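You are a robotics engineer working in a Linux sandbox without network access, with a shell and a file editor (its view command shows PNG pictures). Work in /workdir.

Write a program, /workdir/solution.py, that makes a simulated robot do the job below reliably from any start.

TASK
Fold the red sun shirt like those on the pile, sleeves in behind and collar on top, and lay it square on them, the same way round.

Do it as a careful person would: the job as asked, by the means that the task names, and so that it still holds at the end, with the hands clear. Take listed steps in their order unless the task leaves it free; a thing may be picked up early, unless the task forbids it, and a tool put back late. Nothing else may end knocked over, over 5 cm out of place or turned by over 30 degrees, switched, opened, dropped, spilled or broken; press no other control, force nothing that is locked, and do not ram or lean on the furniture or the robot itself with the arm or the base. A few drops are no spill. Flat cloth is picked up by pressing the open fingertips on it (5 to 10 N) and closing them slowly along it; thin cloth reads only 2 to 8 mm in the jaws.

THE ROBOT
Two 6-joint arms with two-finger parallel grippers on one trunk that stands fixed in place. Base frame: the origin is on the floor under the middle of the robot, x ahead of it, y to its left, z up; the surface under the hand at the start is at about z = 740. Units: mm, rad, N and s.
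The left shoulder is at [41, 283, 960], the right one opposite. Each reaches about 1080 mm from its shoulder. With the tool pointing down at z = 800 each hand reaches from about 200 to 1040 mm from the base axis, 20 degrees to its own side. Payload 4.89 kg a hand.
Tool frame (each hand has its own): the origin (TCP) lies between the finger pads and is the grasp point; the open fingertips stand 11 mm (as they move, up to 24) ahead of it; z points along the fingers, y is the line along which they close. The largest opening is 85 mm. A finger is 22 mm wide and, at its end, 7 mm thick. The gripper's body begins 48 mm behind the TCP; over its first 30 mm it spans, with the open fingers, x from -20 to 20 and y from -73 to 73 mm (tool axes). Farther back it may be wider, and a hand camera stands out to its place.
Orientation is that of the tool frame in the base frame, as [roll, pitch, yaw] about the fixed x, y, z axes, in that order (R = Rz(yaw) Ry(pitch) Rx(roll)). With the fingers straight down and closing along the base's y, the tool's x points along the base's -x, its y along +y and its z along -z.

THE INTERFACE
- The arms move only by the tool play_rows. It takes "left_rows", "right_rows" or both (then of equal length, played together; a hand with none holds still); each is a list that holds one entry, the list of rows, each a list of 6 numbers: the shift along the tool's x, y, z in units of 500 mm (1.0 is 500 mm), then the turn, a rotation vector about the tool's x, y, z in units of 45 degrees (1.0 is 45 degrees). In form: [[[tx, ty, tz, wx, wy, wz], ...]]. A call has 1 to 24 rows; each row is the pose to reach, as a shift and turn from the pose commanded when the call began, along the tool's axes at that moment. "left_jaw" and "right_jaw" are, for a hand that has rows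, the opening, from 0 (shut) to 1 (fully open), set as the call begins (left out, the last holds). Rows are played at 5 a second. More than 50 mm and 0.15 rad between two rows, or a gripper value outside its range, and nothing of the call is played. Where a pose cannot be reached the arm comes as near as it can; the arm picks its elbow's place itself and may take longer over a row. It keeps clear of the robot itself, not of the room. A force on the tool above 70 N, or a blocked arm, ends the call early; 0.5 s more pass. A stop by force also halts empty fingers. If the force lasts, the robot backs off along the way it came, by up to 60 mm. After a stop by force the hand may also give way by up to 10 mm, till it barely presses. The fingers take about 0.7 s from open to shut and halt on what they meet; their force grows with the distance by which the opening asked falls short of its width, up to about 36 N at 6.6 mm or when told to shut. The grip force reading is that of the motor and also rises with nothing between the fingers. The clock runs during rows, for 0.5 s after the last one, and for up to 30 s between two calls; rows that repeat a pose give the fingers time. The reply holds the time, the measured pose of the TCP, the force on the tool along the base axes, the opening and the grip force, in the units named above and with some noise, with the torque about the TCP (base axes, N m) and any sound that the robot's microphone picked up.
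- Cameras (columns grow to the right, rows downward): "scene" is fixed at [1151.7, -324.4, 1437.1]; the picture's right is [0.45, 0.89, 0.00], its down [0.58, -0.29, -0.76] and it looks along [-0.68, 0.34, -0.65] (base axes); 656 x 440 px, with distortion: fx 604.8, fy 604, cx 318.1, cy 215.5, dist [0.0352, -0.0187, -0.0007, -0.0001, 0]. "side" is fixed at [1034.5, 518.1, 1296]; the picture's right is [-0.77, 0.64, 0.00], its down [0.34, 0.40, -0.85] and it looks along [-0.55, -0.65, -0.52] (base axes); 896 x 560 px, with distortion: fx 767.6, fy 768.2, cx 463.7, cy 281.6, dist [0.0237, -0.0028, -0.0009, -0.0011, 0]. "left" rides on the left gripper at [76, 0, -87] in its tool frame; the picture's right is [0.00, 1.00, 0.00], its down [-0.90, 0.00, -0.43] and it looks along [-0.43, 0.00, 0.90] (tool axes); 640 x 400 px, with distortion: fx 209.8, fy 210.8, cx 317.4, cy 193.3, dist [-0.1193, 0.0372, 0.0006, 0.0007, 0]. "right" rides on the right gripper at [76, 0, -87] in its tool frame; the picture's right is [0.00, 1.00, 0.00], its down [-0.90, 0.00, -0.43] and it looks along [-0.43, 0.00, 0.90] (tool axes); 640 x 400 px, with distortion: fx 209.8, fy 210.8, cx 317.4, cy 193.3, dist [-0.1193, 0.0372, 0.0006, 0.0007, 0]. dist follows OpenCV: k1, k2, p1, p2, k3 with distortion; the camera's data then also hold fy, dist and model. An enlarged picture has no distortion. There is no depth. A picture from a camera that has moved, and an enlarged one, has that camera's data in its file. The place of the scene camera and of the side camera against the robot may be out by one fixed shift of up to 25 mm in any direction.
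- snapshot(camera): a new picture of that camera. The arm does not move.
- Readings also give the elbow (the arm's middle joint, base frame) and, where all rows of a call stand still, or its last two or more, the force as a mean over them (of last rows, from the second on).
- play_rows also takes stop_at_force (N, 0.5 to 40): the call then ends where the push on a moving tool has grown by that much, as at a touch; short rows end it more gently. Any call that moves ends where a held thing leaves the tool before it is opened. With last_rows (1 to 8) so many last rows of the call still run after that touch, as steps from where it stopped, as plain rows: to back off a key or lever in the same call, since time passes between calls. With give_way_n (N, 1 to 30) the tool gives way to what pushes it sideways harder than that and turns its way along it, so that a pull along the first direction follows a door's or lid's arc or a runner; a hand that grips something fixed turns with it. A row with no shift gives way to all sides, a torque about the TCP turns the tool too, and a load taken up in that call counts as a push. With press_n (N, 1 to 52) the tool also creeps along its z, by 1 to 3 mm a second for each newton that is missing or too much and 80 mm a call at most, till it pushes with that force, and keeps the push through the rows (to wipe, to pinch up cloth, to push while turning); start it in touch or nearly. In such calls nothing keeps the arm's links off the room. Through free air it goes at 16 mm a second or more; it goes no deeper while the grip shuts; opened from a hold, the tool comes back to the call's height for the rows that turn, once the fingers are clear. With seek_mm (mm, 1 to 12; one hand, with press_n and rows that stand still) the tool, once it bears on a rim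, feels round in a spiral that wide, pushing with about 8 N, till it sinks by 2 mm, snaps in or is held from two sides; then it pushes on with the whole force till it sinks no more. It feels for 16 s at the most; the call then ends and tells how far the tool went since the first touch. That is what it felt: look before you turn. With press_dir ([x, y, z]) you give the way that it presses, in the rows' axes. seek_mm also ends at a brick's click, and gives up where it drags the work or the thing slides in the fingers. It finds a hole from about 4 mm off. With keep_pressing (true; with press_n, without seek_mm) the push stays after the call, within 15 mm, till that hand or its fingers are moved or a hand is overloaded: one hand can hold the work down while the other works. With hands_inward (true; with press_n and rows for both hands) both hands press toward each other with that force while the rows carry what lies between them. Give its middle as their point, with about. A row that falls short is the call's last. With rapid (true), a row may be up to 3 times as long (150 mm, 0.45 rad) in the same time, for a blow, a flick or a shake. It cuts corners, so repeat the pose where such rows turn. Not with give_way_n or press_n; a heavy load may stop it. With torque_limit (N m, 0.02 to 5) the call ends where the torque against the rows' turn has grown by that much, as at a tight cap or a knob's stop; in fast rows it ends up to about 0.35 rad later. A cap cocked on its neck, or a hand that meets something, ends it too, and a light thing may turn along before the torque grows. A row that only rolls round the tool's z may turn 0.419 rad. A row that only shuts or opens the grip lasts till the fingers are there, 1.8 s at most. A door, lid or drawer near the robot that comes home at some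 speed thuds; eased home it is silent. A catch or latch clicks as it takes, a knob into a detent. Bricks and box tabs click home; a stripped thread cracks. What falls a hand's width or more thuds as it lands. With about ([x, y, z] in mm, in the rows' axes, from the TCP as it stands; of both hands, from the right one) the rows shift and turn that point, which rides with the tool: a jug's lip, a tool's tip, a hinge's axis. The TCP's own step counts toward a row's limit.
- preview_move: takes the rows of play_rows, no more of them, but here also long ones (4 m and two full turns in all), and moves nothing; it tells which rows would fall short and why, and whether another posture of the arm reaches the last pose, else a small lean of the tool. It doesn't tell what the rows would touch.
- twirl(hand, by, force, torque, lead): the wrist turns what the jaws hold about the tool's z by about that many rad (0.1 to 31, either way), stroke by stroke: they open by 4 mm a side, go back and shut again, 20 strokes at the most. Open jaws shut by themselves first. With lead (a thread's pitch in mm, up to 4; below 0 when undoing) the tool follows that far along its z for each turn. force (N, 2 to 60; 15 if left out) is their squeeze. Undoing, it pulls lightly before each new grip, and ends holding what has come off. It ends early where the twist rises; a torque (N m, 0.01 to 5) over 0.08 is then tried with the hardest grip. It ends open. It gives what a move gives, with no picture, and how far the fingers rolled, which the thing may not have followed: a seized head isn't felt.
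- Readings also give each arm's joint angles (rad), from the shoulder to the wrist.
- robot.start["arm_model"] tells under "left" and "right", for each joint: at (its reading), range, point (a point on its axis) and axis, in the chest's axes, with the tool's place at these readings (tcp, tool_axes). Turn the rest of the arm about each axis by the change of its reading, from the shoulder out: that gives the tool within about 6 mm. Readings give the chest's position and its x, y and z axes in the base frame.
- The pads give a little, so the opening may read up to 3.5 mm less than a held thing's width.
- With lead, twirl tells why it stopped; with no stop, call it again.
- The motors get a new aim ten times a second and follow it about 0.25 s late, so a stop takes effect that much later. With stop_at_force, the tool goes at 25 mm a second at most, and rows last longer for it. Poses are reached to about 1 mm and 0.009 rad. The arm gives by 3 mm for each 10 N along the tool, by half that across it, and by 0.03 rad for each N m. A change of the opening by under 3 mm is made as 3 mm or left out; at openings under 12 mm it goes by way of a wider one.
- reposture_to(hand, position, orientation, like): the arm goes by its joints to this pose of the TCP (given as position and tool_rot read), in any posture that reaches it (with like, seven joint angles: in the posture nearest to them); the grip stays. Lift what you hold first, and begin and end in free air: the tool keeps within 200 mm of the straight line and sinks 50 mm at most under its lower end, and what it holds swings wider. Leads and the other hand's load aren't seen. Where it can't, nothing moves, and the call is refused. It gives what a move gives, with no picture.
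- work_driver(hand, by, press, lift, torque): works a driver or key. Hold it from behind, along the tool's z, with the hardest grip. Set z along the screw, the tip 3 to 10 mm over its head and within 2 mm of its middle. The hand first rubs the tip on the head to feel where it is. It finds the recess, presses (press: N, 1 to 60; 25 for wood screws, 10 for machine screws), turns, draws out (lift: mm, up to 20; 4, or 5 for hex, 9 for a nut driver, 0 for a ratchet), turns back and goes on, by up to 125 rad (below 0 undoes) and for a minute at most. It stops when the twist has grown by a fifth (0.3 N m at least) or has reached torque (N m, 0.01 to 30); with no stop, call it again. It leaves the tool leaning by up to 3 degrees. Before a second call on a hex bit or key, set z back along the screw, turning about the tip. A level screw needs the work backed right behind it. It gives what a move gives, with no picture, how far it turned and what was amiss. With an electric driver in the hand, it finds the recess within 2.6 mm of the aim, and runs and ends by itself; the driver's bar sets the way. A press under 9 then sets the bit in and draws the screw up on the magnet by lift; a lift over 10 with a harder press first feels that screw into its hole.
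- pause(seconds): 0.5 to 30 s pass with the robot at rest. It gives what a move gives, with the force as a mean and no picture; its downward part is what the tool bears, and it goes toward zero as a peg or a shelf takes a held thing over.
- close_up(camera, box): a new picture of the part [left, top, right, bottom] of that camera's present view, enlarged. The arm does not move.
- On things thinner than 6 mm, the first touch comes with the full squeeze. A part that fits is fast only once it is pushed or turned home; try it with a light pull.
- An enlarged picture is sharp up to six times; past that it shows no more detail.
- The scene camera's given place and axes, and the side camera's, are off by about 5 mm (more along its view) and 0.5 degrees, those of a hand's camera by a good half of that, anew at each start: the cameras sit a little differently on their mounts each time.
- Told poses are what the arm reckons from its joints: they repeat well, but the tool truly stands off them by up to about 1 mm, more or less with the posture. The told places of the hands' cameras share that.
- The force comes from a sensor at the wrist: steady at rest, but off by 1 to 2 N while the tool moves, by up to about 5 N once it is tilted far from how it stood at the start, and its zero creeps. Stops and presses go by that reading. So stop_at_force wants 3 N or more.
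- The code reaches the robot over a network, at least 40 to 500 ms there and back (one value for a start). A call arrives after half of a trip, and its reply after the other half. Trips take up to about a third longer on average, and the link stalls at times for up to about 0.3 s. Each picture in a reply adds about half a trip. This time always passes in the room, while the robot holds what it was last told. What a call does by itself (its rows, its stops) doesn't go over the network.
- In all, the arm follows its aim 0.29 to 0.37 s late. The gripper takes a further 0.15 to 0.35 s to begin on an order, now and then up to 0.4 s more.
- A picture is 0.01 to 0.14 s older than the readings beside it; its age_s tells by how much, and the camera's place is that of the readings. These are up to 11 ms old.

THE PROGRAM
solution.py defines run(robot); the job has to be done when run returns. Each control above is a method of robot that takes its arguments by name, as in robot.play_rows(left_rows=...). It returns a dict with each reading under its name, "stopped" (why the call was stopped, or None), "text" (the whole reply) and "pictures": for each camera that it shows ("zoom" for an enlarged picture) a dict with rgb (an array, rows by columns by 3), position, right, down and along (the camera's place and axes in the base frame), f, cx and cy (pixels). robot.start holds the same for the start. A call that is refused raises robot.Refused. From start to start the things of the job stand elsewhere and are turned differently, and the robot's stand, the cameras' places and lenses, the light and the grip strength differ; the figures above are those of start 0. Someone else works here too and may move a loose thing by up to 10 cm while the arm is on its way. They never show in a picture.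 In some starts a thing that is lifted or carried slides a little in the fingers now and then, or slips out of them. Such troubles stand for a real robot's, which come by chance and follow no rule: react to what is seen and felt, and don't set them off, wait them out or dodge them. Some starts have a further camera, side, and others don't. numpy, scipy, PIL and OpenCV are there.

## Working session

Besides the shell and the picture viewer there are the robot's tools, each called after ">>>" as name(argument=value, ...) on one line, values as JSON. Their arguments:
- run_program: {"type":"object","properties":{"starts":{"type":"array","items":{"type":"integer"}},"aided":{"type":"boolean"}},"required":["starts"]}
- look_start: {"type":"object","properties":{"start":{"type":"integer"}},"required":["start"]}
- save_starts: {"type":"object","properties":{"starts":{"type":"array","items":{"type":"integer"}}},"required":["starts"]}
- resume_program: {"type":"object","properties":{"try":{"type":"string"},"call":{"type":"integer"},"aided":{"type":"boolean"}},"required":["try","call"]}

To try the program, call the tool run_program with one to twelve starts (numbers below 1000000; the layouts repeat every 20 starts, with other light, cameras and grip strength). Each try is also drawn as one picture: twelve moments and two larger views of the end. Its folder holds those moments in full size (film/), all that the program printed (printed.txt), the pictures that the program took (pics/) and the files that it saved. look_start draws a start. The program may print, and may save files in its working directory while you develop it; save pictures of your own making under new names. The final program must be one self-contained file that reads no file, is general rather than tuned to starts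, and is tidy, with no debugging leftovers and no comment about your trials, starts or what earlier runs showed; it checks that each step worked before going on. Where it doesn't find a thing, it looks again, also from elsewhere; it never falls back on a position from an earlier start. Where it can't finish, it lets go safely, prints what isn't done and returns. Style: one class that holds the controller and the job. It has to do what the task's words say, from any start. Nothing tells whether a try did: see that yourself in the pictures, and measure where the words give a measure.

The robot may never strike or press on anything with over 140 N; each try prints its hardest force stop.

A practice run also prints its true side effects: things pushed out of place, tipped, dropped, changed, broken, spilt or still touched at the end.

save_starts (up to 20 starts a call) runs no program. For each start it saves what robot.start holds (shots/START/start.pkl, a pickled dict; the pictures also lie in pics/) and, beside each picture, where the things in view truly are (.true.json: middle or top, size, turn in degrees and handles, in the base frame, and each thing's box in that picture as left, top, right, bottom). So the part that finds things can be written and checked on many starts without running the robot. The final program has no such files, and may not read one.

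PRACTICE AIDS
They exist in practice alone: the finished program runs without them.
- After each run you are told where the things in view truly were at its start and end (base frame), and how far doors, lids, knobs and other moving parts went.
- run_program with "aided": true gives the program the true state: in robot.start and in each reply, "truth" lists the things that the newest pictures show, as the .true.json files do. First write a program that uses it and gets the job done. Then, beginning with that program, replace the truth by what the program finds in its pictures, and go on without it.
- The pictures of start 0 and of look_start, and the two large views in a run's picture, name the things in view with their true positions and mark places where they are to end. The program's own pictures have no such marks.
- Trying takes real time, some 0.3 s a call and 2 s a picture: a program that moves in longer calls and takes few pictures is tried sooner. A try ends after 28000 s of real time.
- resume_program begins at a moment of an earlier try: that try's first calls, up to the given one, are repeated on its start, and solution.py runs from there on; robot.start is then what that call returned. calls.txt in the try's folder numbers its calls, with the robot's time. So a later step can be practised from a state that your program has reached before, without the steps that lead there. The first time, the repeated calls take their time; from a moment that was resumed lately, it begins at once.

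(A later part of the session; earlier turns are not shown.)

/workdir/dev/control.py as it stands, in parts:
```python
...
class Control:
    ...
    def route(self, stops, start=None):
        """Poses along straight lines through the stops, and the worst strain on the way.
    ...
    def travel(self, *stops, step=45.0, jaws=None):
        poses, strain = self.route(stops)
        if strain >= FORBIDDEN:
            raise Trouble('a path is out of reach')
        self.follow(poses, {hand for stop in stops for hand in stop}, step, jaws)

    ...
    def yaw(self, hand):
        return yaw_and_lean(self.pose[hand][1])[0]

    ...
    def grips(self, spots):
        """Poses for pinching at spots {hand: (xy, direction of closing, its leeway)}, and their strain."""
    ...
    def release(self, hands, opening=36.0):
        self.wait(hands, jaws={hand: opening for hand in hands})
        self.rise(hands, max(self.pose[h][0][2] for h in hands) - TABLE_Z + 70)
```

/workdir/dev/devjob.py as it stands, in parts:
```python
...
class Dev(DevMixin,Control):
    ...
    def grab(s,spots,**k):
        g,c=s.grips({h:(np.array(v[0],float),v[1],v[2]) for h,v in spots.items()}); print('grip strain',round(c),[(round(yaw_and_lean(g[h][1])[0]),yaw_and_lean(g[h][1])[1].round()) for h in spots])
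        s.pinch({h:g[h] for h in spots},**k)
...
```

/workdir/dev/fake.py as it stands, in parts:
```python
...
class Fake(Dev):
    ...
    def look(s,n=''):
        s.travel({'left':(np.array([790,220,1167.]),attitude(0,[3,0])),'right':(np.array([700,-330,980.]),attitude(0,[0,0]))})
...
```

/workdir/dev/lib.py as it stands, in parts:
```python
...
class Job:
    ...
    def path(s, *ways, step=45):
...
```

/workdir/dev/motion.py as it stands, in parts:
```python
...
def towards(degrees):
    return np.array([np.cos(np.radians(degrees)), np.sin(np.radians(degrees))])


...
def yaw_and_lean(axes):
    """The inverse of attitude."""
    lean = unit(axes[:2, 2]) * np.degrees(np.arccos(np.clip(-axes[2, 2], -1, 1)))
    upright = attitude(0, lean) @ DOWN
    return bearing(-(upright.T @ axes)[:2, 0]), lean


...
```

```bash
cd /workdir; cat dev/motion.py dev/control.py
```

```text
import numpy as np, cv2
from scipy.spatial.transform import Rotation as Rot

HANDS = ('left', 'right')
TABLE_Z = 740.0
TIP = 23.0
DOWN = np.diag([-1.0, 1.0, -1.0])


class Trouble(Exception):
    """A step did not go as planned."""


def unit(v):
    v = np.asarray(v, float)
    return v / np.maximum(np.linalg.norm(v, axis=-1, keepdims=True), 1e-9)


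def towards(degrees):
    return np.array([np.cos(np.radians(degrees)), np.sin(np.radians(degrees))])


def bearing(v):
    return float(np.degrees(np.arctan2(v[1], v[0])))


def wrap(degrees, period=360.0):
    return (degrees + period / 2) % period - period / 2


def at(xy, height):
    """The point that stands so high over the table."""
    return np.array([xy[0], xy[1], TABLE_Z + height])


def attitude(yaw, lean):
    """Tool axes: fingers down, turned by yaw, then leaning by the level vector(s) lean, in degrees."""
    lean = np.radians(np.asarray(lean, float))
    axis = np.stack([lean[..., 1], -lean[..., 0], np.zeros_like(lean[..., 0])], -1)
    return Rot.from_rotvec(axis).as_matrix() @ Rot.from_euler('z', yaw, degrees=True).as_matrix() @ DOWN


def yaw_and_lean(axes):
    """The inverse of attitude."""
    lean = unit(axes[:2, 2]) * np.degrees(np.arccos(np.clip(-axes[2, 2], -1, 1)))
    upright = attitude(0, lean) @ DOWN
    return bearing(-(upright.T @ axes)[:2, 0]), lean


def arm_geometry(model, chest):
    point, axis = np.array(model['point']) + chest, np.array(model['axis'])
    across = axis[1]
    in_plane = lambda v: np.linalg.norm(v - across * (v @ across))
    return dict(base=np.array([*point[0, :2], point[1, 2]]),
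                shoulder=(point[1] - point[0]) @ across, offset=(point[5] - point[0]) @ across,
                upper=in_plane(point[3] - point[1]), fore=in_plane(point[4] - point[3]),
                wrist=abs((point[6] - point[5]) @ axis[5]),
                hand=abs((model['tcp'] + chest - point[5]) @ axis[6]))


BALLS = np.array([58, 58, 58, 48, 48, 48, 52, 50, 50, 50, 50, 46, 46, 40, 30, 30, 18, 26], float)


def posture(arm, tip, axes):
    """For fingertips at tip with each of the tool axes given: a cost of strain, and the arm as a chain of balls."""
    x, y, z = axes[..., 0], axes[..., 1], axes[..., 2]
    tcp = tip - TIP * z
    centre = tcp - arm['hand'] * z
    out = centre - arm['base']
    pan = np.arctan2(out[:, 1], out[:, 0]) - np.arcsin(arm['offset'] / np.hypot(out[:, 0], out[:, 1]).clip(200))
    ahead = np.stack([np.cos(pan), np.sin(pan), 0 * pan], -1)
    across = np.stack([-np.sin(pan), np.cos(pan), 0 * pan], -1)
    link = unit(np.cross(z, across))
    knuckle = centre - arm['wrist'] * link
    wrist = knuckle - arm['offset'] * across
    far, high = ((wrist - arm['base']) * ahead).sum(-1), wrist[:, 2] - arm['base'][2]
    span = np.hypot(far, high)
    rise = np.arctan2(high, far) + np.arccos(
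        np.clip((span ** 2 + arm['upper'] ** 2 - arm['fore'] ** 2) / (2 * span * arm['upper']), -1, 1))
    elbow = arm['base'] + arm['upper'] * (np.cos(rise)[:, None] * ahead + np.sin(rise)[:, None] * [0, 0, 1])
    inner = elbow + arm['shoulder'] * across
    shoulder = arm['base'] + arm['shoulder'] * across
    mix = lambda a, b, t: a + (b - a) * t
    balls = np.stack([mix(shoulder, inner, 0.75), inner, elbow, mix(elbow, wrist, 0.25), mix(elbow, wrist, 0.5),
                      mix(elbow, wrist, 0.75), wrist, mix(wrist, knuckle, 0.5), knuckle, centre, centre - 25 * z,
                      centre + 60 * z, centre + 120 * z, tcp - 70 * z, tcp - 50 * z + 45 * y, tcp - 50 * z - 45 * y,
                      tcp, tcp + 76 * x - 87 * z], 1)
    slack = arm['upper'] + arm['fore'] - span
    roll = np.degrees(np.arccos(np.clip(-(x * link).sum(-1), -1, 1)))
    low = (balls[:, :, 2] - BALLS - TABLE_Z)
    excess = (np.maximum(0, 8 - slack) + np.maximum(0, roll - 165) + np.maximum(0, 55 - low[:, :11].min(1))
              + np.maximum(0, 4 - low[:, [11, 12, 13, 14, 15, 17]].min(1))
              + 100 * np.maximum(0, np.abs((z * across).sum(-1)) - 0.85))
    return np.maximum(0, 30 - slack) ** 2 + FORBIDDEN * np.minimum(excess, 1) + 500 * excess, balls


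def crowding(balls, others):
    """A cost for how near each chain of balls comes to the other arm's."""
    gap = (np.linalg.norm(balls[:, :, None] - others[None, None], axis=-1) - BALLS[:, None] - BALLS).min((1, 2))
    excess = np.maximum(0, 22 - gap)
    return np.maximum(0, 55 - gap) ** 2 + FORBIDDEN * np.minimum(excess, 1) + 500 * excess


FORBIDDEN = 20000.0
LEANS = np.array([(a, b) for a in range(-20, 91, 5) for b in range(-80, 81, 5) if np.hypot(a, b) <= 90], float)
LEANS = LEANS[(np.hypot(*LEANS.T) < 45) | (LEANS % 10 == 0).all(1)]
from motion import *


class Control:
    def __init__(self, robot):
        self.robot = robot
        self.reply = robot.start
        chest = np.array(robot.start['chest position'], float)
        self.arms = {hand: arm_geometry(self.arm_model()[hand], chest) for hand in HANDS}
        self.pose = {hand: self.measured(hand) for hand in HANDS}

    def arm_model(self):
        return self.robot.start['arm_model']

    # ----- moving the arms -----

    def measured(self, hand):
        axes = Rot.from_euler('xyz', self.reply[hand + '_tool_rot']).as_matrix()
        return np.array(self.reply[hand + '_position'], float) + TIP * axes[:, 2], axes

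    def heading(self, hand, point):
        return bearing(point[:2] - self.arms[hand]['base'][:2])

    def settle(self, options):
        """Picks one of each hand's (tip, tool axes, costs) so that both arms reach and keep apart."""
        strain, balls, pick = {}, {}, {}
        for hand, (tip, axes, cost) in options.items():
            strain[hand], balls[hand] = posture(self.arms[hand], tip, axes)
            pick[hand] = np.argmin(strain[hand] + cost)
        best = None
        for order in (HANDS, HANDS[::-1]):
            tried = dict(pick)
            for hand, other in (order, order[::-1]) * 2:
                crowd = crowding(balls[hand], balls[other][tried[other]])
                tried[hand] = np.argmin(strain[hand] + options[hand][2] + crowd)
                if crowd[tried[hand]] == 0 and tried == pick:
                    break
            hard = crowd[tried[hand]] + sum(strain[h][tried[h]] for h in HANDS)
            total = hard + sum(options[h][2][tried[h]] for h in HANDS)
            if best is None or total < best[0]:
                best = total, hard, tried
            if tried == pick:
                break
        return {h: (options[h][0], options[h][1][best[2][h]]) for h in HANDS}, best[1]

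    def fixed(self, pose):
        return pose[0], pose[1][None], np.zeros(1)

    def leaning(self, hand, tip, yaw, before):
        """The ways a hand may lean at a point of a path; upright and little change are preferred."""
        heading = self.heading(hand, tip)
        leans = LEANS @ np.array([towards(heading), towards(heading + 90)])
        cost = 0.15 * (leans ** 2).sum(1) + 0.15 * ((leans - yaw_and_lean(before)[1]) ** 2).sum(1)
        return tip, attitude(yaw, leans), cost

    def route(self, stops, start=None):
        """Poses along straight lines through the stops, and the worst strain on the way.

        A stop gives for a hand (tip, yaw), which leaves its lean free, or (tip, tool axes)."""
        poses, worst = [dict(start or self.pose)], 0.0
        for stop in stops:
            begin, ends = poses[-1], {}
            for hand, (tip, turn) in stop.items():
                yaw, lean = yaw_and_lean(begin[hand][1])
                goal, lean_goal = yaw_and_lean(turn) if np.ndim(turn) else (turn, None)
                ends[hand] = np.asarray(tip, float), yaw, wrap(goal - yaw), lean_goal
            pieces = max(max(np.linalg.norm(tip - begin[h][0]) / 90, abs(swing) / 30, 1)
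                         for h, (tip, _, swing, _) in ends.items())
            pieces = int(np.ceil(pieces))
            for k in range(1, pieces + 1):
                options = {hand: self.fixed(poses[-1][hand]) for hand in HANDS}
                for hand, (tip, yaw, swing, lean_goal) in ends.items():
                    here = begin[hand][0] + (tip - begin[hand][0]) * k / pieces
                    if lean_goal is not None and k == pieces:
                        options[hand] = self.fixed((tip, stop[hand][1]))
                        continue
                    before = poses[-1][hand][1]
                    if lean_goal is not None:
                        lean = yaw_and_lean(before)[1]
                        before = attitude(0, lean + (lean_goal - lean) * min(1, 2 / (pieces - k + 1)))
                    options[hand] = self.leaning(hand, here, yaw + swing * k / pieces, before)
                pose, strain = self.settle(options)
                poses.append(pose)
                worst = max(worst, strain)
        return poses, worst

    def play(self, rows, jaws=None, **how):
        """Plays rows of poses for the hands they name; tells whether the hands got there."""
        call = dict(how)
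        for hand in rows[0]:
            tip, axes = self.pose[hand]
            tcp = tip - TIP * axes[:, 2]
            call[hand + '_rows'] = [[
                [*(axes.T @ (t - TIP * a[:, 2] - tcp) / 500).tolist(),
                 *(Rot.from_matrix(axes.T @ a).as_rotvec() / (np.pi / 4)).tolist()]
                for t, a in (row[hand] for row in rows)]]
            if jaws and hand in jaws:
                call[hand + '_jaw'] = float(np.clip(jaws[hand] / 85, 0, 1))
        self.reply = self.robot.play_rows(**call)
        arrived = not self.reply['stopped']
        for hand, (tip, axes) in rows[-1].items():
            real_tip, real_axes = self.measured(hand)
            miss = np.linalg.norm(real_tip - tip)
            turned = Rot.from_matrix(axes.T @ real_axes).magnitude() > 0.02
            self.pose[hand] = (real_tip if miss > 1.5 else tip, real_axes if turned else axes)
            arrived = arrived and miss < 15
        return arrived

    def follow(self, poses, hands, step=45.0, jaws=None, **how):
        """Moves the hands from where they are through the poses after the first."""
        rows, last = [], self.pose
        for pose in poses[1:]:
            turns = {h: Rot.from_matrix(last[h][1].T @ pose[h][1]).as_rotvec() for h in hands}
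            count = int(np.ceil(max(max(np.linalg.norm(pose[h][0] - last[h][0]) / step,
                                        np.linalg.norm(turns[h]) / 0.14, 0.01) for h in hands)))
            rows += [{h: (last[h][0] + (pose[h][0] - last[h][0]) * k / count,
                          last[h][1] @ Rot.from_rotvec(turns[h] * k / count).as_matrix()) for h in hands}
                     for k in range(1, count + 1)]
            last = pose
        for first in range(0, len(rows), 24):
            if not self.play(rows[first:first + 24], jaws if first == 0 else None, **how):
                raise Trouble('a move ended early: %s' % (self.reply['stopped'] or 'it fell short'))

    def travel(self, *stops, step=45.0, jaws=None):
        poses, strain = self.route(stops)
        if strain >= FORBIDDEN:
            raise Trouble('a path is out of reach')
        self.follow(poses, {hand for stop in stops for hand in stop}, step, jaws)

    def wait(self, hands, rows=2, jaws=None, **how):
        return self.play([{hand: self.pose[hand] for hand in hands}] * rows, jaws, **how)

    def yaw(self, hand):
        return yaw_and_lean(self.pose[hand][1])[0]

    def rise(self, hands, height, jaws=None):
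        self.travel({h: (at(self.pose[h][0], max(height, self.pose[h][0][2] - TABLE_Z)), self.yaw(h)) for h in hands},
                    jaws=jaws)

    def grips(self, spots):
        """Poses for pinching at spots {hand: (xy, direction of closing, its leeway)}, and their strain."""
        options = {hand: self.fixed(self.pose[hand]) for hand in HANDS}
        for hand, (xy, closing, leeway) in spots.items():
            heading = self.heading(hand, xy)
            ways = [(heading + wrap(closing + 90 + off - heading, 180) + flip, off, tilt)
                    for off in np.linspace(-leeway, leeway, 2 * int(leeway // 10) + 1)
                    for flip in (0, 180) for tilt in range(-20, 50, 5)]
            axes = np.array([attitude(yaw, tilt * towards(yaw)) for yaw, _, tilt in ways])
            cost = np.array([0.5 * tilt ** 2 + 0.3 * off ** 2 + 0.03 * wrap(yaw - heading) ** 2
                             for yaw, off, tilt in ways])
            options[hand] = at(xy, 4), axes, cost + posture(self.arms[hand], at(xy, 70), axes)[0]
        return self.settle(options)

    def pinch(self, grips, opening=26.0, top=10.0, force=6.0):
        """Pinches up the cloth at the poses given, where it lies no higher than top."""
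        lifted = lambda height: {h: (at(tip, height), axes) for h, (tip, axes) in grips.items()}
        self.travel(lifted(top + 70), lifted(top + 14), jaws={hand: opening for hand in grips})
        for hand, (tip, axes) in grips.items():
            self.play([{hand: (at(tip, height), axes)} for height in np.linspace(top + 14, -4, 4)[1:]],
                      stop_at_force=4)
            self.wait([hand], jaws={hand: 0}, press_n=force, press_dir=(-axes[2]).tolist())

    def holds(self, hand):
        return self.reply[hand + '_width'] > 0.7

    def release(self, hands, opening=36.0):
        self.wait(hands, jaws={hand: opening for hand in hands})
        self.rise(hands, max(self.pose[h][0][2] for h in hands) - TABLE_Z + 70)
```

```bash
cd /workdir; cat dev/devjob.py dev/geo.py dev/fake.py dev/show.sh dev/mont.py
```

```text
import sys,time,pickle,os
from control import *
from geo import project,ortho,grid
def startno(): return int(os.getcwd().split('start')[-1].split('_')[0])
class DevMixin:
    def __init__(s,robot,*a):
        sys.stdout=open('log.txt','w',buffering=1); s.n=0; super().__init__(robot,*a)
    def arm_model(s):
        return s.robot.start.get('arm_model') or pickle.load(open('/workdir/shots/0/start.pkl','rb'))['arm_model']
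    def play(s,rows,jaws=None,**how):
        t=time.time(); ok=super().play(rows,jaws,**how); r=s.reply
        print('  play',len(rows),{k:v for k,v in how.items() if k!='press_dir'} or '','t',r['time'],*['%s %s lean%.0f e%.0f w%s'%(h[0].upper(),(s.measured(h)[0]-[0,0,740]).round().astype(int).tolist(),np.hypot(*yaw_and_lean(s.pose[h][1])[1]),np.linalg.norm(s.measured(h)[0]-rows[-1][h][0]),r[h+'_width']) for h in rows[0]],(r['stopped'] or '')[:60] if 'stop_at_force' not in how else '','real %.0f'%(time.time()-t))
        for l in r['text'].split('\n'):
            if 'reach' in l or 'sound' in l or 'heard' in l: print('   !',l)
        return ok
    def save(s,name,im):
        s.n+=1; cv2.imwrite('%02d_%s.png'%(s.n,name),im[...,::-1])
    def truth(s):
        for t in s.reply.get('truth') or []:
            if 'own_corners' in t: return np.array(t['own_corners']),np.array(t['neck'])
class Dev(DevMixin,Control):
    def snap(s, cam):
        s.reply = s.robot.snapshot(camera=cam)
        for t in s.reply.get('truth') or []:
            if 'own_corners' in t: print('   truth',t['own_corners'],t['neck'],t['lies_open'])
        return s.reply['pictures'][cam]
    def zoom(s, cam, box):
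        s.reply=s.robot.close_up(camera=cam,box=[int(b) for b in box]); return s.reply['pictures']['zoom']
    def zoom_on(s,cam,pic,x0,x1,y0,y1,z=740):
        uv=project(pic,[[x,y,z] for x in (x0,(x0+x1)/2,x1) for y in (y0,(y0+y1)/2,y1)])
        return s.zoom(cam,[max(0,uv[:,0].min()),max(0,uv[:,1].min()),min(640,uv[:,0].max()),min(400,uv[:,1].max())])
    def look(s,name='top'):
        s.travel({'left':(np.array([790,220,1167.]),attitude(0,[3,0])),'right':(np.array([700,-330,980.]),attitude(0,[0,0]))},jaws={'left':85,'right':85})
        p=s.snap('left'); z=s.zoom_on('left',p,600,1100,-100,560)
        o=ortho(z,x0=560,x1=1160,y0=-200,y1=620); o2=ortho(p,x0=560,x1=1160,y0=-200,y1=620)
        o[o.sum(2)==0]=o2[o.sum(2)==0]
        s.save(name,grid(o,1160,620))
    def grab(s,spots,**k):
        g,c=s.grips({h:(np.array(v[0],float),v[1],v[2]) for h,v in spots.items()}); print('grip strain',round(c),[(round(yaw_and_lean(g[h][1])[0]),yaw_and_lean(g[h][1])[1].round()) for h in spots])
        s.pinch({h:g[h] for h in spots},**k)
    def pair(s,mid,h,ang,half=None,lean=None):
        d=s.pose['left'][0][:2]-s.pose['right'][0][:2]; half=half or np.linalg.norm(d)/2
        turn=wrap(ang+90-bearing(d)); u=towards(ang+90)*half; mid=np.array(mid,float)
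        f=lambda k: s.yaw(k)+turn if lean is None else attitude(s.yaw(k)+turn,lean*towards(ang))
        return {'left':(at(mid+u,h),f('left')),'right':(at(mid-u,h),f('right'))}
import numpy as np, cv2, json
def project(p, P):
    P=np.asarray(P,float); d=P-np.asarray(p['position'])
    z=d@np.asarray(p['along']); z=np.where(z>1e-3,z,1e-3)
    x=d@np.asarray(p['right'])/z; y=d@np.asarray(p['down'])/z
    k1,k2,p1,p2,k3=p.get('dist',[0]*5) if p.get('dist') is not None else [0]*5
    r2=x*x+y*y; g=1+k1*r2+k2*r2*r2+k3*r2**3
    xd=x*g+2*p1*x*y+p2*(r2+2*x*x); yd=y*g+p1*(r2+2*y*y)+2*p2*x*y
    return np.stack([p['f']*xd+p['cx'],p.get('fy',p['f'])*yd+p['cy']],-1)
def ortho(p,z=740,x0=500,x1=1400,y0=-800,y1=800,s=1.0):
    xs=np.arange(x1,x0,-s); ys=np.arange(y1,y0,-s)
    X,Y=np.meshgrid(xs,ys,indexing='ij')
    uv=project(p,np.stack([X,Y,np.full_like(X,z)],-1)).astype(np.float32)
    return cv2.remap(p['rgb'],uv[...,0],uv[...,1],cv2.INTER_LINEAR)
def grid(im,x1,y1,s=1.0,step=100):
    im=im.copy(); h,w=im.shape[:2]
    for x in range(int(x1//step*step),int(x1-h*s),-step):
        r=int((x1-x)/s); cv2.line(im,(0,r),(8,r),(0,255,0),1); cv2.putText(im,str(x),(10,r+4),0,0.4,(0,255,0),1)
        for y in range(int(y1//step*step),int(y1-w*s),-step):
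            cv2.drawMarker(im,(int((y1-y)/s),r),(0,255,0),cv2.MARKER_CROSS,5,1)
    for y in range(int(y1//step*step),int(y1-w*s),-step):
        c=int((y1-y)/s); cv2.putText(im,str(y),(c-12,12),0,0.4,(0,255,0),1)
    return im
def load(path):
    p=json.load(open(path[:-4]+'.json')); p['rgb']=cv2.imread(path)[...,::-1].copy(); return p
import sys,pickle; sys.path.insert(0,'/workdir/dev')
from devjob import *
class Fake(Dev):
    def __init__(s):
        class R: start=pickle.load(open('/workdir/shots/0/start.pkl','rb'))
        s.n=0; Control.__init__(s,R)
    def play(s,rows,jaws=None,**how):
        for h in rows[-1]: s.pose[h]=rows[-1][h]
        print(len(rows),[(h[0],(s.pose[h][0]-[0,0,740]).round().tolist(),round(s.yaw(h)),yaw_and_lean(s.pose[h][1])[1].round().tolist()) for h in rows[-1]]); return True
    def look(s,n=''):
        s.travel({'left':(np.array([790,220,1167.]),attitude(0,[3,0])),'right':(np.array([700,-330,980.]),attitude(0,[0,0]))})
    def snap(s,c): pass
if __name__=='__main__':
    sys.path.insert(0,'/workdir'); import solution
    f=Fake(); f.look(); solution.Dev=lambda r:f; t=time.time(); solution.run(None); print(time.time()-t)
cd /workdir; date; r=$(ls -d runs/* | tail -1); echo $r $(tail -1 $r/calls.txt); grep "${3:-truth\|!\|strain}" $r/log.txt | cut -c1-170; python3 dev/mont.py $1 $2 $r/[0-9]*.png
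import sys,cv2,numpy as np,glob
def mont(files,out='/workdir/dev/m.png',cols=4,w=480,label=True,crop=None):
    ims=[]
    for f in files:
        im=cv2.imread(f) if isinstance(f,str) else f
        if im is None: continue
        if crop: im=im[crop[1]:crop[3],crop[0]:crop[2]]
        im=cv2.resize(im,(w,int(im.shape[0]*w/im.shape[1])),interpolation=cv2.INTER_AREA)
        if label and isinstance(f,str):
            t=f.split('runs/')[-1].replace('/pics','').replace('.png','').replace('start','s')
            cv2.putText(im,t,(3,im.shape[0]-5),0,0.45,(0,0,0),3); cv2.putText(im,t,(3,im.shape[0]-5),0,0.45,(0,255,255),1)
        ims.append(im)
    rows=[]
    for i in range(0,len(ims),cols):
        r=ims[i:i+cols]; h=max(a.shape[0] for a in r)
        r=[np.pad(a,((0,h-a.shape[0]),(0,0),(0,0))) for a in r]; r=np.hstack(r)
        rows.append(np.pad(r,((0,0),(0,cols*w-r.shape[1]),(0,0))))
    cv2.imwrite(out,np.vstack(rows))
if __name__=='__main__':
    mont(sys.argv[3:],cols=int(sys.argv[1]),w=int(sys.argv[2]))
```

View /workdir/start0/pics/000_scene.png

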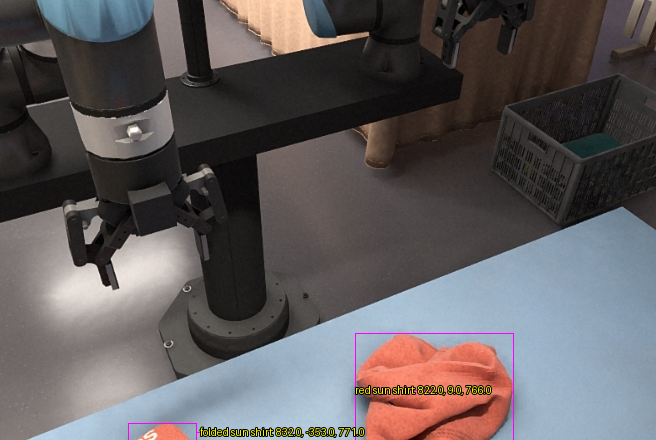

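```bash
cd /workdir; ls runs/012_start0 runs/012_start0/pics runs/012_start0/film; tail -20 runs/012_start0/calls.txt; cat shots/0/pics/000_left.true.json | head -80
```

```text
runs/012_start0:
01_after.png
calls.txt
film
film.png
log.txt
pics
printed.txt
solution.py

runs/012_start0/film:
00_77s.png
01_82s.png
02_82s.png
03_90s.png
04_98s.png
05_98s.png
06_104s.png
07_104s.png
08_110s.png
09_117s.png
10_117s.png
11_118s.png

runs/012_start0/pics:
061_zoom.json
061_zoom.png
079_left.json
079_left.png
080_zoom.json
080_zoom.png
39 66.4 s snapshot
40 70.5 s play_rows
41 72.3 s play_rows
42 73.6 s play_rows
43 77.2 s play_rows
44 77.4 s snapshot
45 77.6 s close_up
46 82.4 s play_rows
47 84.4 s play_rows
48 90.5 s play_rows
49 92.2 s play_rows
50 98.3 s play_rows
51 103.8 s play_rows
52 109.5 s play_rows
53 111.0 s play_rows
54 112.8 s play_rows
55 114.3 s play_rows
56 117.5 s play_rows
57 117.6 s snapshot
58 117.9 s close_up
{"time_s": 0.0, "things": [{"name": "red sun shirt", "centre": [822.0, 9.0, 766.0], "corners": [[856.0, 119.0, 748.0], [711.0, 44.0, 745.0], [760.0, -70.0, 771.0], [921.0, -82.0, 748.0]], "top_z": 813.0, "own_corners": [[840.0, 1.0, 741.0], [806.0, 60.0, 741.0], [784.0, 96.0, 745.0], [888.0, -64.0, 741.0]], "lies_open": 0.24, "neck": [822.0, 124.0, 741.0], "box": [197, 198, 291, 266]}, {"name": "folded sun shirt", "centre": [832.0, -353.0, 771.0], "size": [189.0, 229.0, 21.0], "yaw": -72.0, "tilt": 0, "foot_top_z": [761.0, 782.0], "box": [50, 201, 156, 275]}, {"name": "folded sun shirt", "centre": [845.0, -353.0, 750.0], "size": [189.0, 229.0, 21.0], "yaw": -74.0, "tilt": 0, "foot_top_z": [738.0, 762.0], "box": [104, 201, 159, 265]}]}
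```

View /workdir/runs/012_start0/01_after.png

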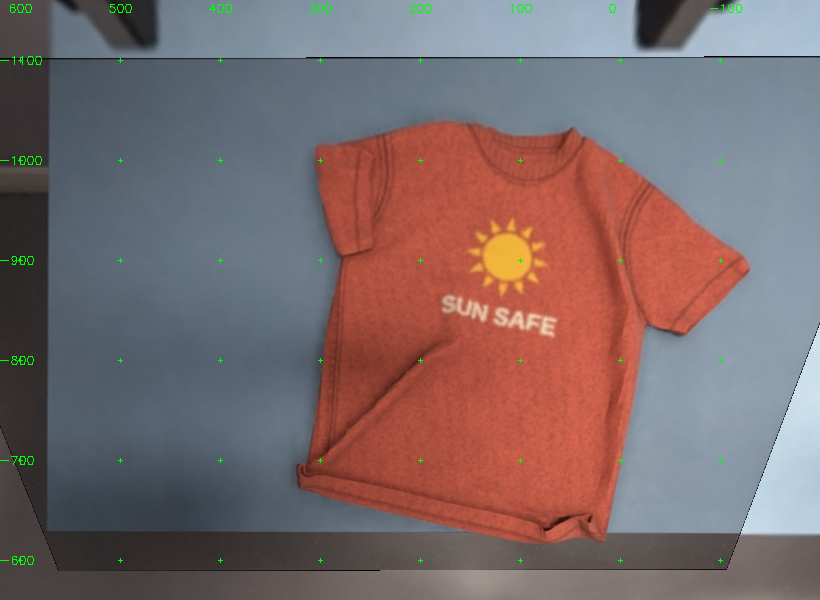

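View /workdir/start0/pics/000_right.png

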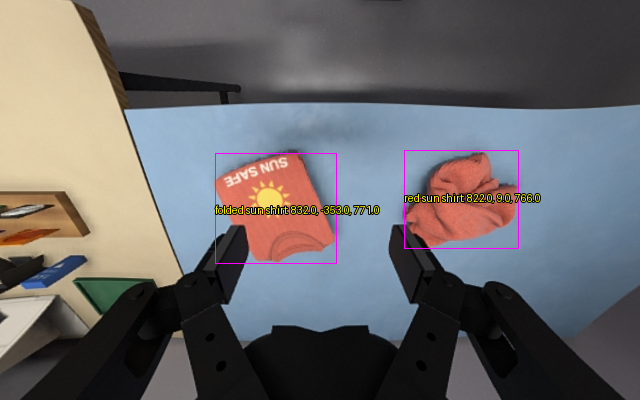

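View /workdir/runs/012_start0/film.png

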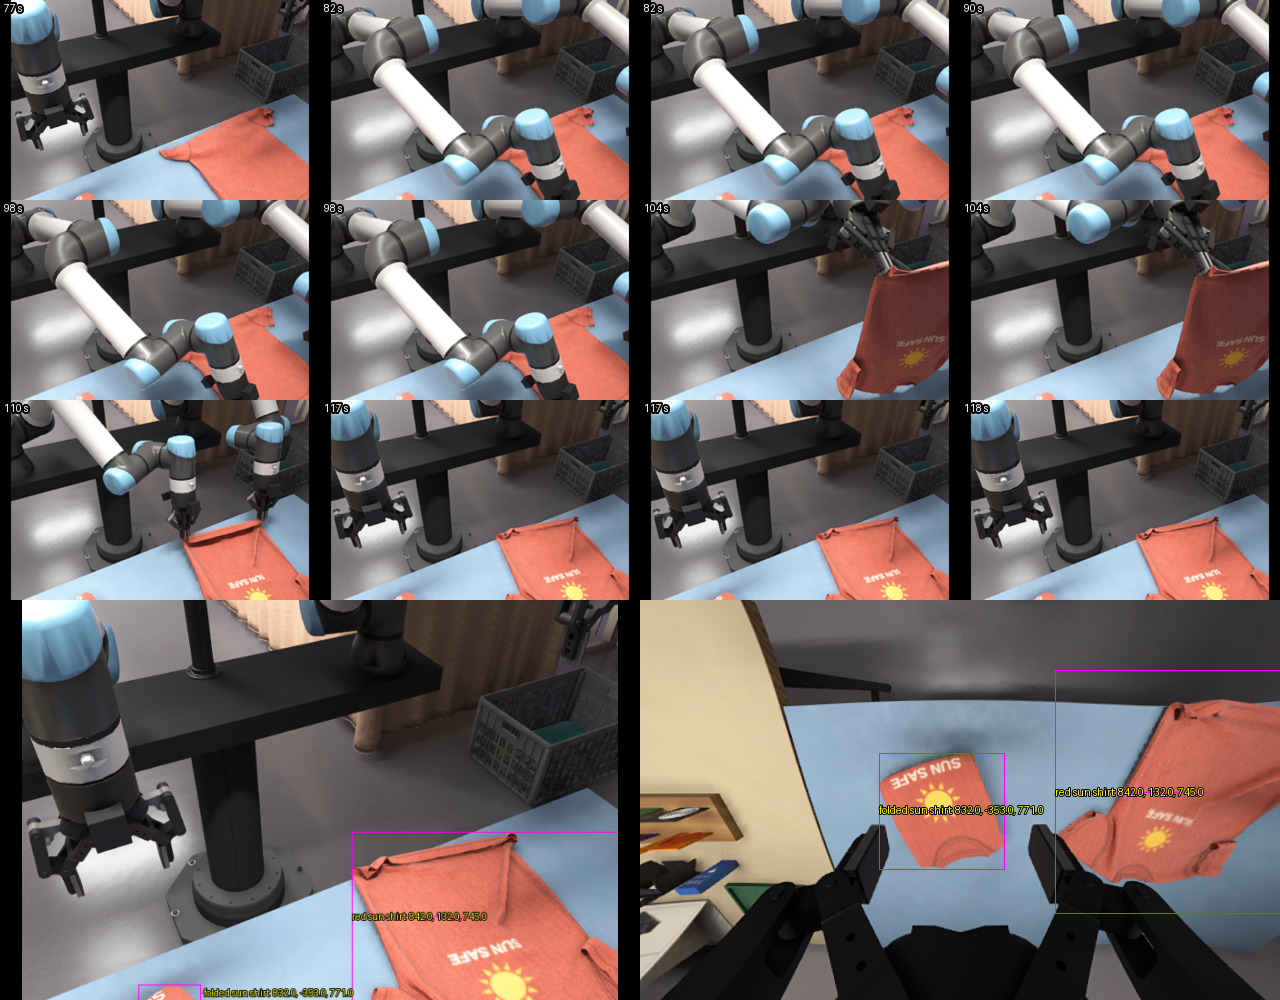

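```bash
cd /workdir; cat > dev/t1.py <<'EOF'
from fake import *
f=Fake(); f.play=lambda rows,jaws=None,**k:([f.pose.__setitem__(h,rows[-1][h]) for h in rows[-1]],True)[1]
f.look(); home=dict(f.pose)
def test(sun,ang):
    a=towards(ang); l=towards(ang+90); P=lambda u,v: np.array(sun)+a*u+l*v
    for side in (-1,1):
      for far,near in (('left','right'),('right','left')):
        f.pose=dict(home)
        pts={far:(5,225),near:(-255,147)}
        g,c=f.grips({h:(P(u,side*v),ang+90,20) for h,(u,v) in pts.items()})
        stops=[]
        for t in np.radians([30,60,90,120,150,175]):
            stops.append({h:(at(P(u,side*(92+(v-92)*np.cos(t))),10+0.75*(v-92)*np.sin(t)),yaw_and_lean(g[h][1])[0]) for h,(u,v) in pts.items()})
        poses,w=f.route(stops,g)
        print(sun,ang,'side',side,'far',far,round(c),round(w),[(h[0],round(yaw_and_lean(g[h][1])[0]),yaw_and_lean(g[h][1])[1].round().tolist(),yaw_and_lean(poses[-1][h][1])[1].round().tolist()) for h in HANDS])
test((902,113),-10); test((915,130),0);test((900,200),-30);test((880,220),-50);test((880,150),30)
EOF
cd dev; python3 t1.py
```

```text
(902, 113) -10 side -1 far left 30 0 [('l', -20, [14.0, -5.0], [5.0, -1.0]), ('r', 0, [15.0, -0.0], [0.0, 0.0])]
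(902, 113) -10 side -1 far right 0 41 [('l', -10, [0.0, 0.0], [4.0, -2.0]), ('r', -10, [0.0, 0.0], [24.0, 28.0])]
(902, 113) -10 side 1 far left 0 12 [('l', -10, [5.0, -1.0], [5.0, -2.0]), ('r', 0, [20.0, 0.0], [7.0, 14.0])]
(902, 113) -10 side 1 far right 99896 55921 [('l', -30, [35.0, -20.0], [0.0, 0.0]), ('r', 10, [44.0, 8.0], [17.0, 10.0])]
(915, 130) 0 side -1 far left 28 13 [('l', -20, [23.0, -9.0], [3.0, -6.0]), ('r', 0, [25.0, -0.0], [0.0, 0.0])]
(915, 130) 0 side -1 far right 0 38 [('l', 0, [0.0, 0.0], [2.0, -7.0]), ('r', 0, [10.0, 0.0], [22.0, 39.0])]
(915, 130) 0 side 1 far left 0 10 [('l', 0, [0.0, 0.0], [5.0, -2.0]), ('r', 0, [10.0, 0.0], [7.0, 7.0])]
(915, 130) 0 side 1 far right 108216 53492 [('l', -20, [42.0, -15.0], [0.0, 0.0]), ('r', 20, [42.0, 15.0], [22.0, 13.0])]
(900, 200) -30 side -1 far left 3 6 [('l', -30, [0.0, 0.0], [4.0, -6.0]), ('r', -20, [33.0, -12.0], [6.0, 8.0])]
(900, 200) -30 side -1 far right 0 22121 [('l', -30, [0.0, 0.0], [0.0, 0.0]), ('r', -20, [0.0, 0.0], [40.0, 30.0])]
(900, 200) -30 side 1 far left 112876 35918 [('l', -10, [20.0, -3.0], [-3.0, -10.0]), ('r', -10, [44.0, -8.0], [15.0, 26.0])]
(900, 200) -30 side 1 far right 216039 122688 [('l', -40, [23.0, -19.0], [0.0, 0.0]), ('r', -10, [44.0, -8.0], [24.0, 17.0])]
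(880, 220) -50 side -1 far left 355 10 [('l', -40, [-8.0, 6.0], [0.0, 0.0]), ('r', -30, [30.0, -17.0], [21.0, 28.0])]
(880, 220) -50 side -1 far right 0 21860 [('l', -50, [0.0, 0.0], [0.0, 0.0]), ('r', -40, [0.0, 0.0], [40.0, 31.0])]
(880, 220) -50 side 1 far left 208682 98702 [('l', -60, [20.0, -35.0], [0.0, 0.0]), ('r', 110, [-15.0, 42.0], [31.0, 39.0])]
(880, 220) -50 side 1 far right 272658 130345 [('l', -40, [19.0, -16.0], [0.0, 0.0]), ('r', -30, [39.0, -22.0], [20.0, 15.0])]
(880, 150) 30 side -1 far left 26741 2 [('l', 10, [44.0, 8.0], [0.0, 0.0]), ('r', 50, [26.0, 31.0], [0.0, 0.0])]
(880, 150) 30 side -1 far right 52 92 [('l', 20, [23.0, 9.0], [28.0, 5.0]), ('r', 40, [23.0, 19.0], [11.0, 27.0])]
(880, 150) 30 side 1 far left 0 6 [('l', 30, [0.0, 0.0], [0.0, 0.0]), ('r', 30, [0.0, 0.0], [0.0, 0.0])]
(880, 150) 30 side 1 far right 472 21 [('l', 30, [35.0, 20.0], [14.0, 3.0]), ('r', 50, [22.0, 27.0], [18.0, 18.0])]
```

```bash
cd /workdir; cat > solution.py <<'EOF'
import sys; sys.path.insert(0,'/workdir/dev')
from devjob import *
def run(robot):
    j=Dev(robot)
    sun=np.array([902,113.]); ang=-10
    a=towards(ang); l=towards(ang+90); P=lambda u,v: sun+a*u+l*v
    def fold(side,pts,line=90):
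        j.grab({h:(P(u,side*v),ang+90,10) for h,(u,v) in pts.items()},opening=26)
        stops=[]
        for t in np.radians([30,60,90,120,150,175]):
            stops.append({h:(at(P(u,side*(line+(v-line)*np.cos(t))),10+0.8*(v-line)*np.sin(t)),j.yaw(h)) for h,(u,v) in pts.items()})
        j.travel(*stops,step=25)
        j.release(HANDS)
    fold(-1,{'right':(5,210),'left':(-245,133)})
    j.look('right')
    fold(1,{'left':(45,178),'right':(-225,150)})
    j.look('left')
EOF
python3 dev/fake.py | tail -30
```

```text
6 [('l', [790.0, 220.0, 427.0], 0, [3.0, -0.0]), ('r', [700.0, -330.0, 240.0], 0, [0.0, 0.0])]
grip strain 0 [(-10, array([0., 0.])), (-10, array([0., 0.]))]
12 [('l', [638.0, 25.0, 24.0], -10, [0.0, 0.0]), ('r', [870.0, -95.0, 24.0], -10, [0.0, 0.0])]
3 [('r', [870.0, -95.0, -4.0], -10, [0.0, 0.0])]
2 [('r', [870.0, -95.0, -4.0], -10, [0.0, 0.0])]
3 [('l', [638.0, 25.0, -4.0], -10, [0.0, 0.0])]
2 [('l', [638.0, 25.0, -4.0], -10, [0.0, 0.0])]
17 [('l', [653.0, 109.0, 13.0], -10, [-0.0, -11.0]), ('r', [912.0, 141.0, 18.0], -10, [22.0, 21.0])]
2 [('l', [653.0, 109.0, 13.0], -10, [-0.0, -11.0]), ('r', [912.0, 141.0, 18.0], -10, [22.0, 21.0])]
2 [('l', [653.0, 109.0, 88.0], -10, [-0.0, -11.0]), ('r', [912.0, 141.0, 88.0], -10, [22.0, 21.0])]
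13 [('l', [790.0, 220.0, 427.0], 0, [3.0, 0.0]), ('r', [700.0, -330.0, 240.0], 0, [0.0, 0.0])]
grip strain 53 [(-20, array([ 9., -3.])), (0, array([25.,  0.]))]
18 [('l', [977.0, 280.0, 24.0], -20, [9.0, -3.0]), ('r', [706.0, 300.0, 24.0], 0, [25.0, 0.0])]
3 [('l', [977.0, 280.0, -4.0], -20, [9.0, -3.0])]
2 [('l', [977.0, 280.0, -4.0], -20, [9.0, -3.0])]
3 [('r', [706.0, 300.0, -4.0], 0, [25.0, 0.0])]
2 [('r', [706.0, 300.0, -4.0], 0, [25.0, 0.0])]
13 [('l', [947.0, 107.0, 16.0], -20, [9.0, -3.0]), ('r', [686.0, 182.0, 14.0], 0, [7.0, 7.0])]
2 [('l', [947.0, 107.0, 16.0], -20, [9.0, -3.0]), ('r', [686.0, 182.0, 14.0], 0, [7.0, 7.0])]
2 [('l', [947.0, 107.0, 86.0], -20, [14.0, -5.0]), ('r', [686.0, 182.0, 86.0], 0, [14.0, 7.0])]
12 [('l', [790.0, 220.0, 427.0], 0, [3.0, 0.0]), ('r', [700.0, -330.0, 240.0], 0, [0.0, 0.0])]
0.5728778839111328
```

>>> resume_program(try="012_start0", call=58)

```text
start 0: the program ran to its end; ended at 165 s after 22 calls; force stops 0; side effects: none; picture: runs/013_start0/film.png
truly, at the start (base frame, mm): red sun shirt middle [822.0, 9.0, 766.0], its own corners (two of the hem, then the upper outer ends) [[840.0, 1.0, 741.0], [806.0, 60.0, 741.0], [784.0, 96.0, 745.0], [888.0, -64.0, 741.0]], the middle of its top edge [822.0, 124.0, 741.0], 24% lying open; folded sun shirt middle [832.0, -353.0, 771.0], turned -72.0 degrees; folded sun shirt middle [845.0, -353.0, 750.0], turned -74.0 degrees
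truly, at the end (base frame, mm): red sun shirt middle [841.0, 130.0, 750.0], its own corners (two of the hem, then the upper outer ends) [[679.0, 156.0, 765.0], [652.0, 116.0, 749.0], [921.0, 128.0, 749.0], [973.0, 81.0, 767.0]], the middle of its top edge [1025.0, 105.0, 742.0], 48% lying open; folded sun shirt middle [832.0, -353.0, 771.0], turned -72.0 degrees; folded sun shirt middle [845.0, -353.0, 750.0], turned -74.0 degrees
```

```bash
cd /workdir; bash dev/show.sh 2 800 .
```

```text
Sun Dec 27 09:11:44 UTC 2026
runs/013_start0 80 164.5 s close_up
grip strain 0 [(-10, array([0., 0.])), (-10, array([0., 0.]))]
  play 12  t 121.3 L [637, 24, 25] lean0 e1 w25.7 R [870, -95, 24] lean0 e1 w26.1  real 4
  play 3 {'stop_at_force': 4} t 123.2 R [871, -94, 3] lean0 e7 w26.1  real 9
  play 2 {'press_n': 6.0} t 125.1 R [871, -94, 3] lean0 e0 w2.0  real 11
  play 3 {'stop_at_force': 4} t 127.0 L [637, 25, 6] lean0 e10 w25.7  real 14
  play 2 {'press_n': 6.0} t 129.3 L [637, 25, 6] lean0 e0 w2.0  real 17
  play 17  t 133.9 L [653, 109, 11] lean11 e2 w2.0 R [910, 141, 20] lean30 e2 w1.6  real 27
  play 2  t 135.7 L [653, 109, 11] lean11 e0 w35.9 R [911, 141, 20] lean30 e1 w35.5  real 11
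  play 2  t 137.0 L [653, 109, 90] lean11 e0 w35.9 R [911, 141, 90] lean30 e1 w35.5  real 5
  play 13  t 140.6 L [791, 220, 426] lean3 e1 w85.0 R [703, -332, 236] lean0 e5 w85.0  real 2
grip strain 53 [(-20, array([ 9., -3.])), (0, array([25.,  0.]))]
  play 18  t 145.7 L [977, 281, 23] lean10 e1 w26.1 R [703, 301, 29] lean25 e6 w26.1  real 4
  play 3 {'stop_at_force': 4} t 147.5 L [977, 281, 6] lean10 e10 w26.1  real 7
  play 2 {'press_n': 6.0} t 150.2 L [977, 280, 6] lean10 e1 w3.1  real 14
  play 3 {'stop_at_force': 4} t 152.2 R [707, 300, 8] lean25 e12 w26.1  real 14
  play 2 {'press_n': 6.0} t 154.1 R [707, 300, 8] lean25 e0 w2.7  real 13
  play 12  t 157.6 L [946, 107, 16] lean10 e1 w3.1 R [686, 181, 11] lean10 e3 w2.7  real 22
  play 2  t 159.5 L [946, 106, 16] lean10 e1 w35.9 R [686, 181, 11] lean10 e1 w35.5  real 10
  play 2  t 160.8 L [947, 107, 86] lean15 e0 w35.9 R [686, 181, 85] lean16 e1 w35.5  real 7
  play 12  t 164.1 L [791, 220, 426] lean3 e1 w84.6 R [702, -332, 234] lean0 e6 w84.6  real 4
```

View /workdir/dev/m.png

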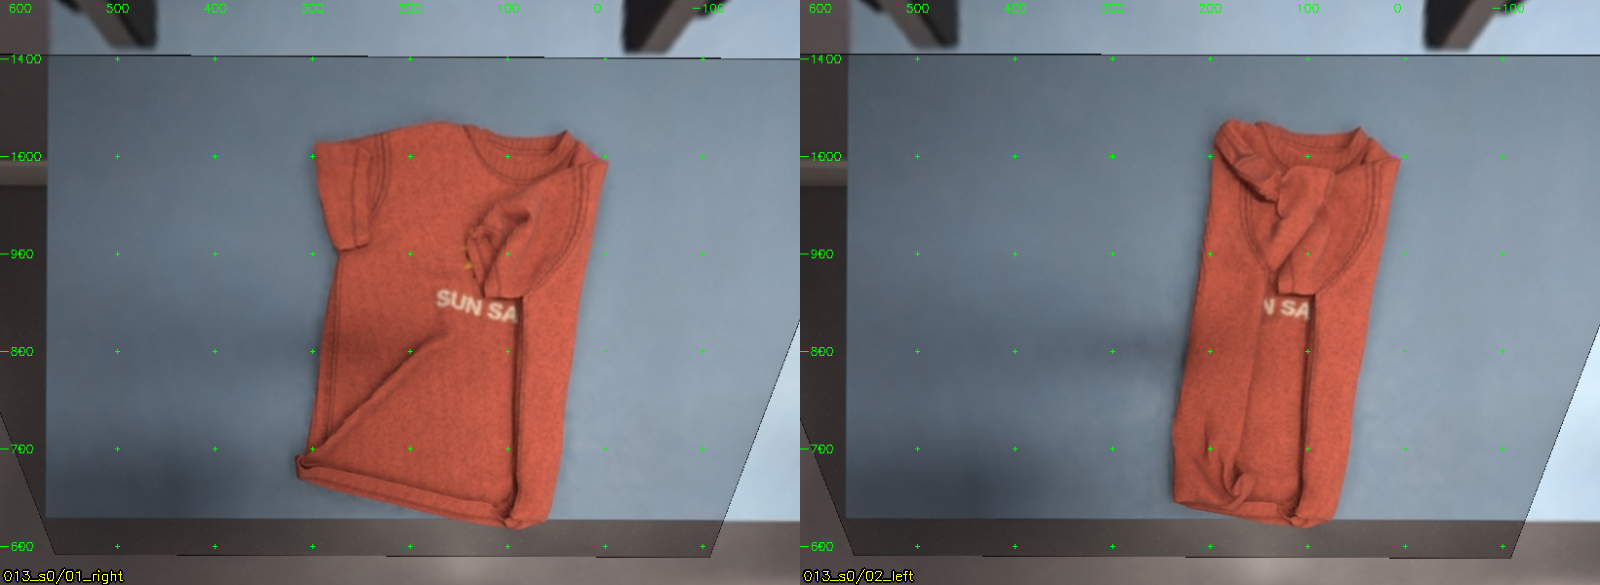

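```bash
cd /workdir; cat > solution.py <<'EOF'
import sys; sys.path.insert(0,'/workdir/dev')
from devjob import *
def run(robot):
    j=Dev(robot)
    sun=np.array([902,108.]); ang=-9
    a=towards(ang); l=towards(ang+90); P=lambda u,v: sun+a*u+l*v
    u0=-255; line=-92
    vs={'left':62,'right':-62}
    j.grab({h:(P(u0,v),ang,30) for h,v in vs.items()},opening=28,top=20)
    stops=[]
    for t in np.radians([25,50,75,100,125,150,172]):
        stops.append({h:(at(P(line-(line-u0)*np.cos(t),v),10+15*t/np.pi+0.85*(line-u0)*np.sin(t)),j.yaw(h)) for h,v in vs.items()})
    j.travel(*stops,step=25)
    j.release(HANDS)
    j.look('half')
EOF
python3 dev/fake.py | tail -30
```

```text
6 [('l', [790.0, 220.0, 427.0], 0, [3.0, -0.0]), ('r', [700.0, -330.0, 240.0], 0, [0.0, 0.0])]
grip strain 0 [(-89, array([  0., -10.])), (81, array([0., 0.]))]
17 [('l', [660.0, 209.0, 34.0], -89, [0.0, -10.0]), ('r', [640.0, 87.0, 34.0], 81, [0.0, 0.0])]
3 [('l', [660.0, 209.0, -4.0], -89, [0.0, -10.0])]
2 [('l', [660.0, 209.0, -4.0], -89, [0.0, -10.0])]
3 [('r', [640.0, 87.0, -4.0], 81, [0.0, 0.0])]
2 [('r', [640.0, 87.0, -4.0], 81, [0.0, 0.0])]
22 [('l', [980.0, 158.0, 44.0], -89, [14.0, -4.0]), ('r', [961.0, 36.0, 44.0], 81, [27.0, 14.0])]
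2 [('l', [980.0, 158.0, 44.0], -89, [14.0, -4.0]), ('r', [961.0, 36.0, 44.0], 81, [27.0, 14.0])]
2 [('l', [980.0, 158.0, 114.0], -89, [14.0, -4.0]), ('r', [961.0, 36.0, 114.0], 81, [27.0, 14.0])]
14 [('l', [790.0, 220.0, 427.0], 0, [3.0, 0.0]), ('r', [700.0, -330.0, 240.0], 0, [0.0, 0.0])]
0.25181031227111816
```

```bash
cd /workdir; sed -i 's/150,172\]/150,179]/' solution.py
```

```text
(no output)
```

>>> resume_program(try="013_start0", call=80)

```text
start 0: the program ran to its end; ended at 191 s after 11 calls; force stops 0; side effects: none; picture: runs/014_start0/film.png
truly, at the start (base frame, mm): red sun shirt middle [822.0, 9.0, 766.0], its own corners (two of the hem, then the upper outer ends) [[840.0, 1.0, 741.0], [806.0, 60.0, 741.0], [784.0, 96.0, 745.0], [888.0, -64.0, 741.0]], the middle of its top edge [822.0, 124.0, 741.0], 24% lying open; folded sun shirt middle [832.0, -353.0, 771.0], turned -72.0 degrees; folded sun shirt middle [845.0, -353.0, 750.0], turned -74.0 degrees
truly, at the end (base frame, mm): red sun shirt middle [911.0, 118.0, 756.0], its own corners (two of the hem, then the upper outer ends) [[985.0, 105.0, 753.0], [1000.0, 73.0, 761.0], [903.0, 129.0, 749.0], [956.0, 82.0, 755.0]], the middle of its top edge [1008.0, 105.0, 742.0], 24% lying open; folded sun shirt middle [832.0, -353.0, 771.0], turned -72.0 degrees; folded sun shirt middle [845.0, -353.0, 750.0], turned -74.0 degrees
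```

```bash
cd /workdir; bash dev/show.sh 2 800 .
```

```text
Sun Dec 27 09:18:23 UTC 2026
runs/014_start0 91 191.1 s close_up
grip strain 0 [(-89, array([  0., -10.])), (81, array([0., 0.]))]
  play 17  t 168.9 R [640, 86, 33] lean0 e1 w28.5 L [660, 210, 34] lean10 e1 w28.1  real 5
  play 3 {'stop_at_force': 4} t 171.2 L [660, 210, 6] lean10 e10 w28.5  real 11
  play 2 {'press_n': 6.0} t 173.7 L [660, 210, 6] lean10 e0 w3.5  real 19
  play 3 {'stop_at_force': 4} t 176.0 R [640, 86, 5] lean0 e9 w28.5  real 16
  play 2 {'press_n': 6.0} t 178.4 R [641, 86, 5] lean0 e1 w4.7  real 22
  play 21  t 183.7 R [962, 36, 26] lean30 e1 w4.3 L [982, 159, 28] lean15 e1 w3.5  real 43
  play 2  t 185.6 L [982, 159, 28] lean15 e1 w36.3 R [962, 36, 27] lean30 e1 w36.3  real 13
  play 2  t 186.9 R [962, 36, 96] lean30 e1 w36.3 L [981, 159, 98] lean15 e1 w36.3  real 7
  play 14  t 190.7 R [698, -329, 240] lean0 e2 w85.0 L [789, 222, 427] lean3 e2 w85.0  real 5
```

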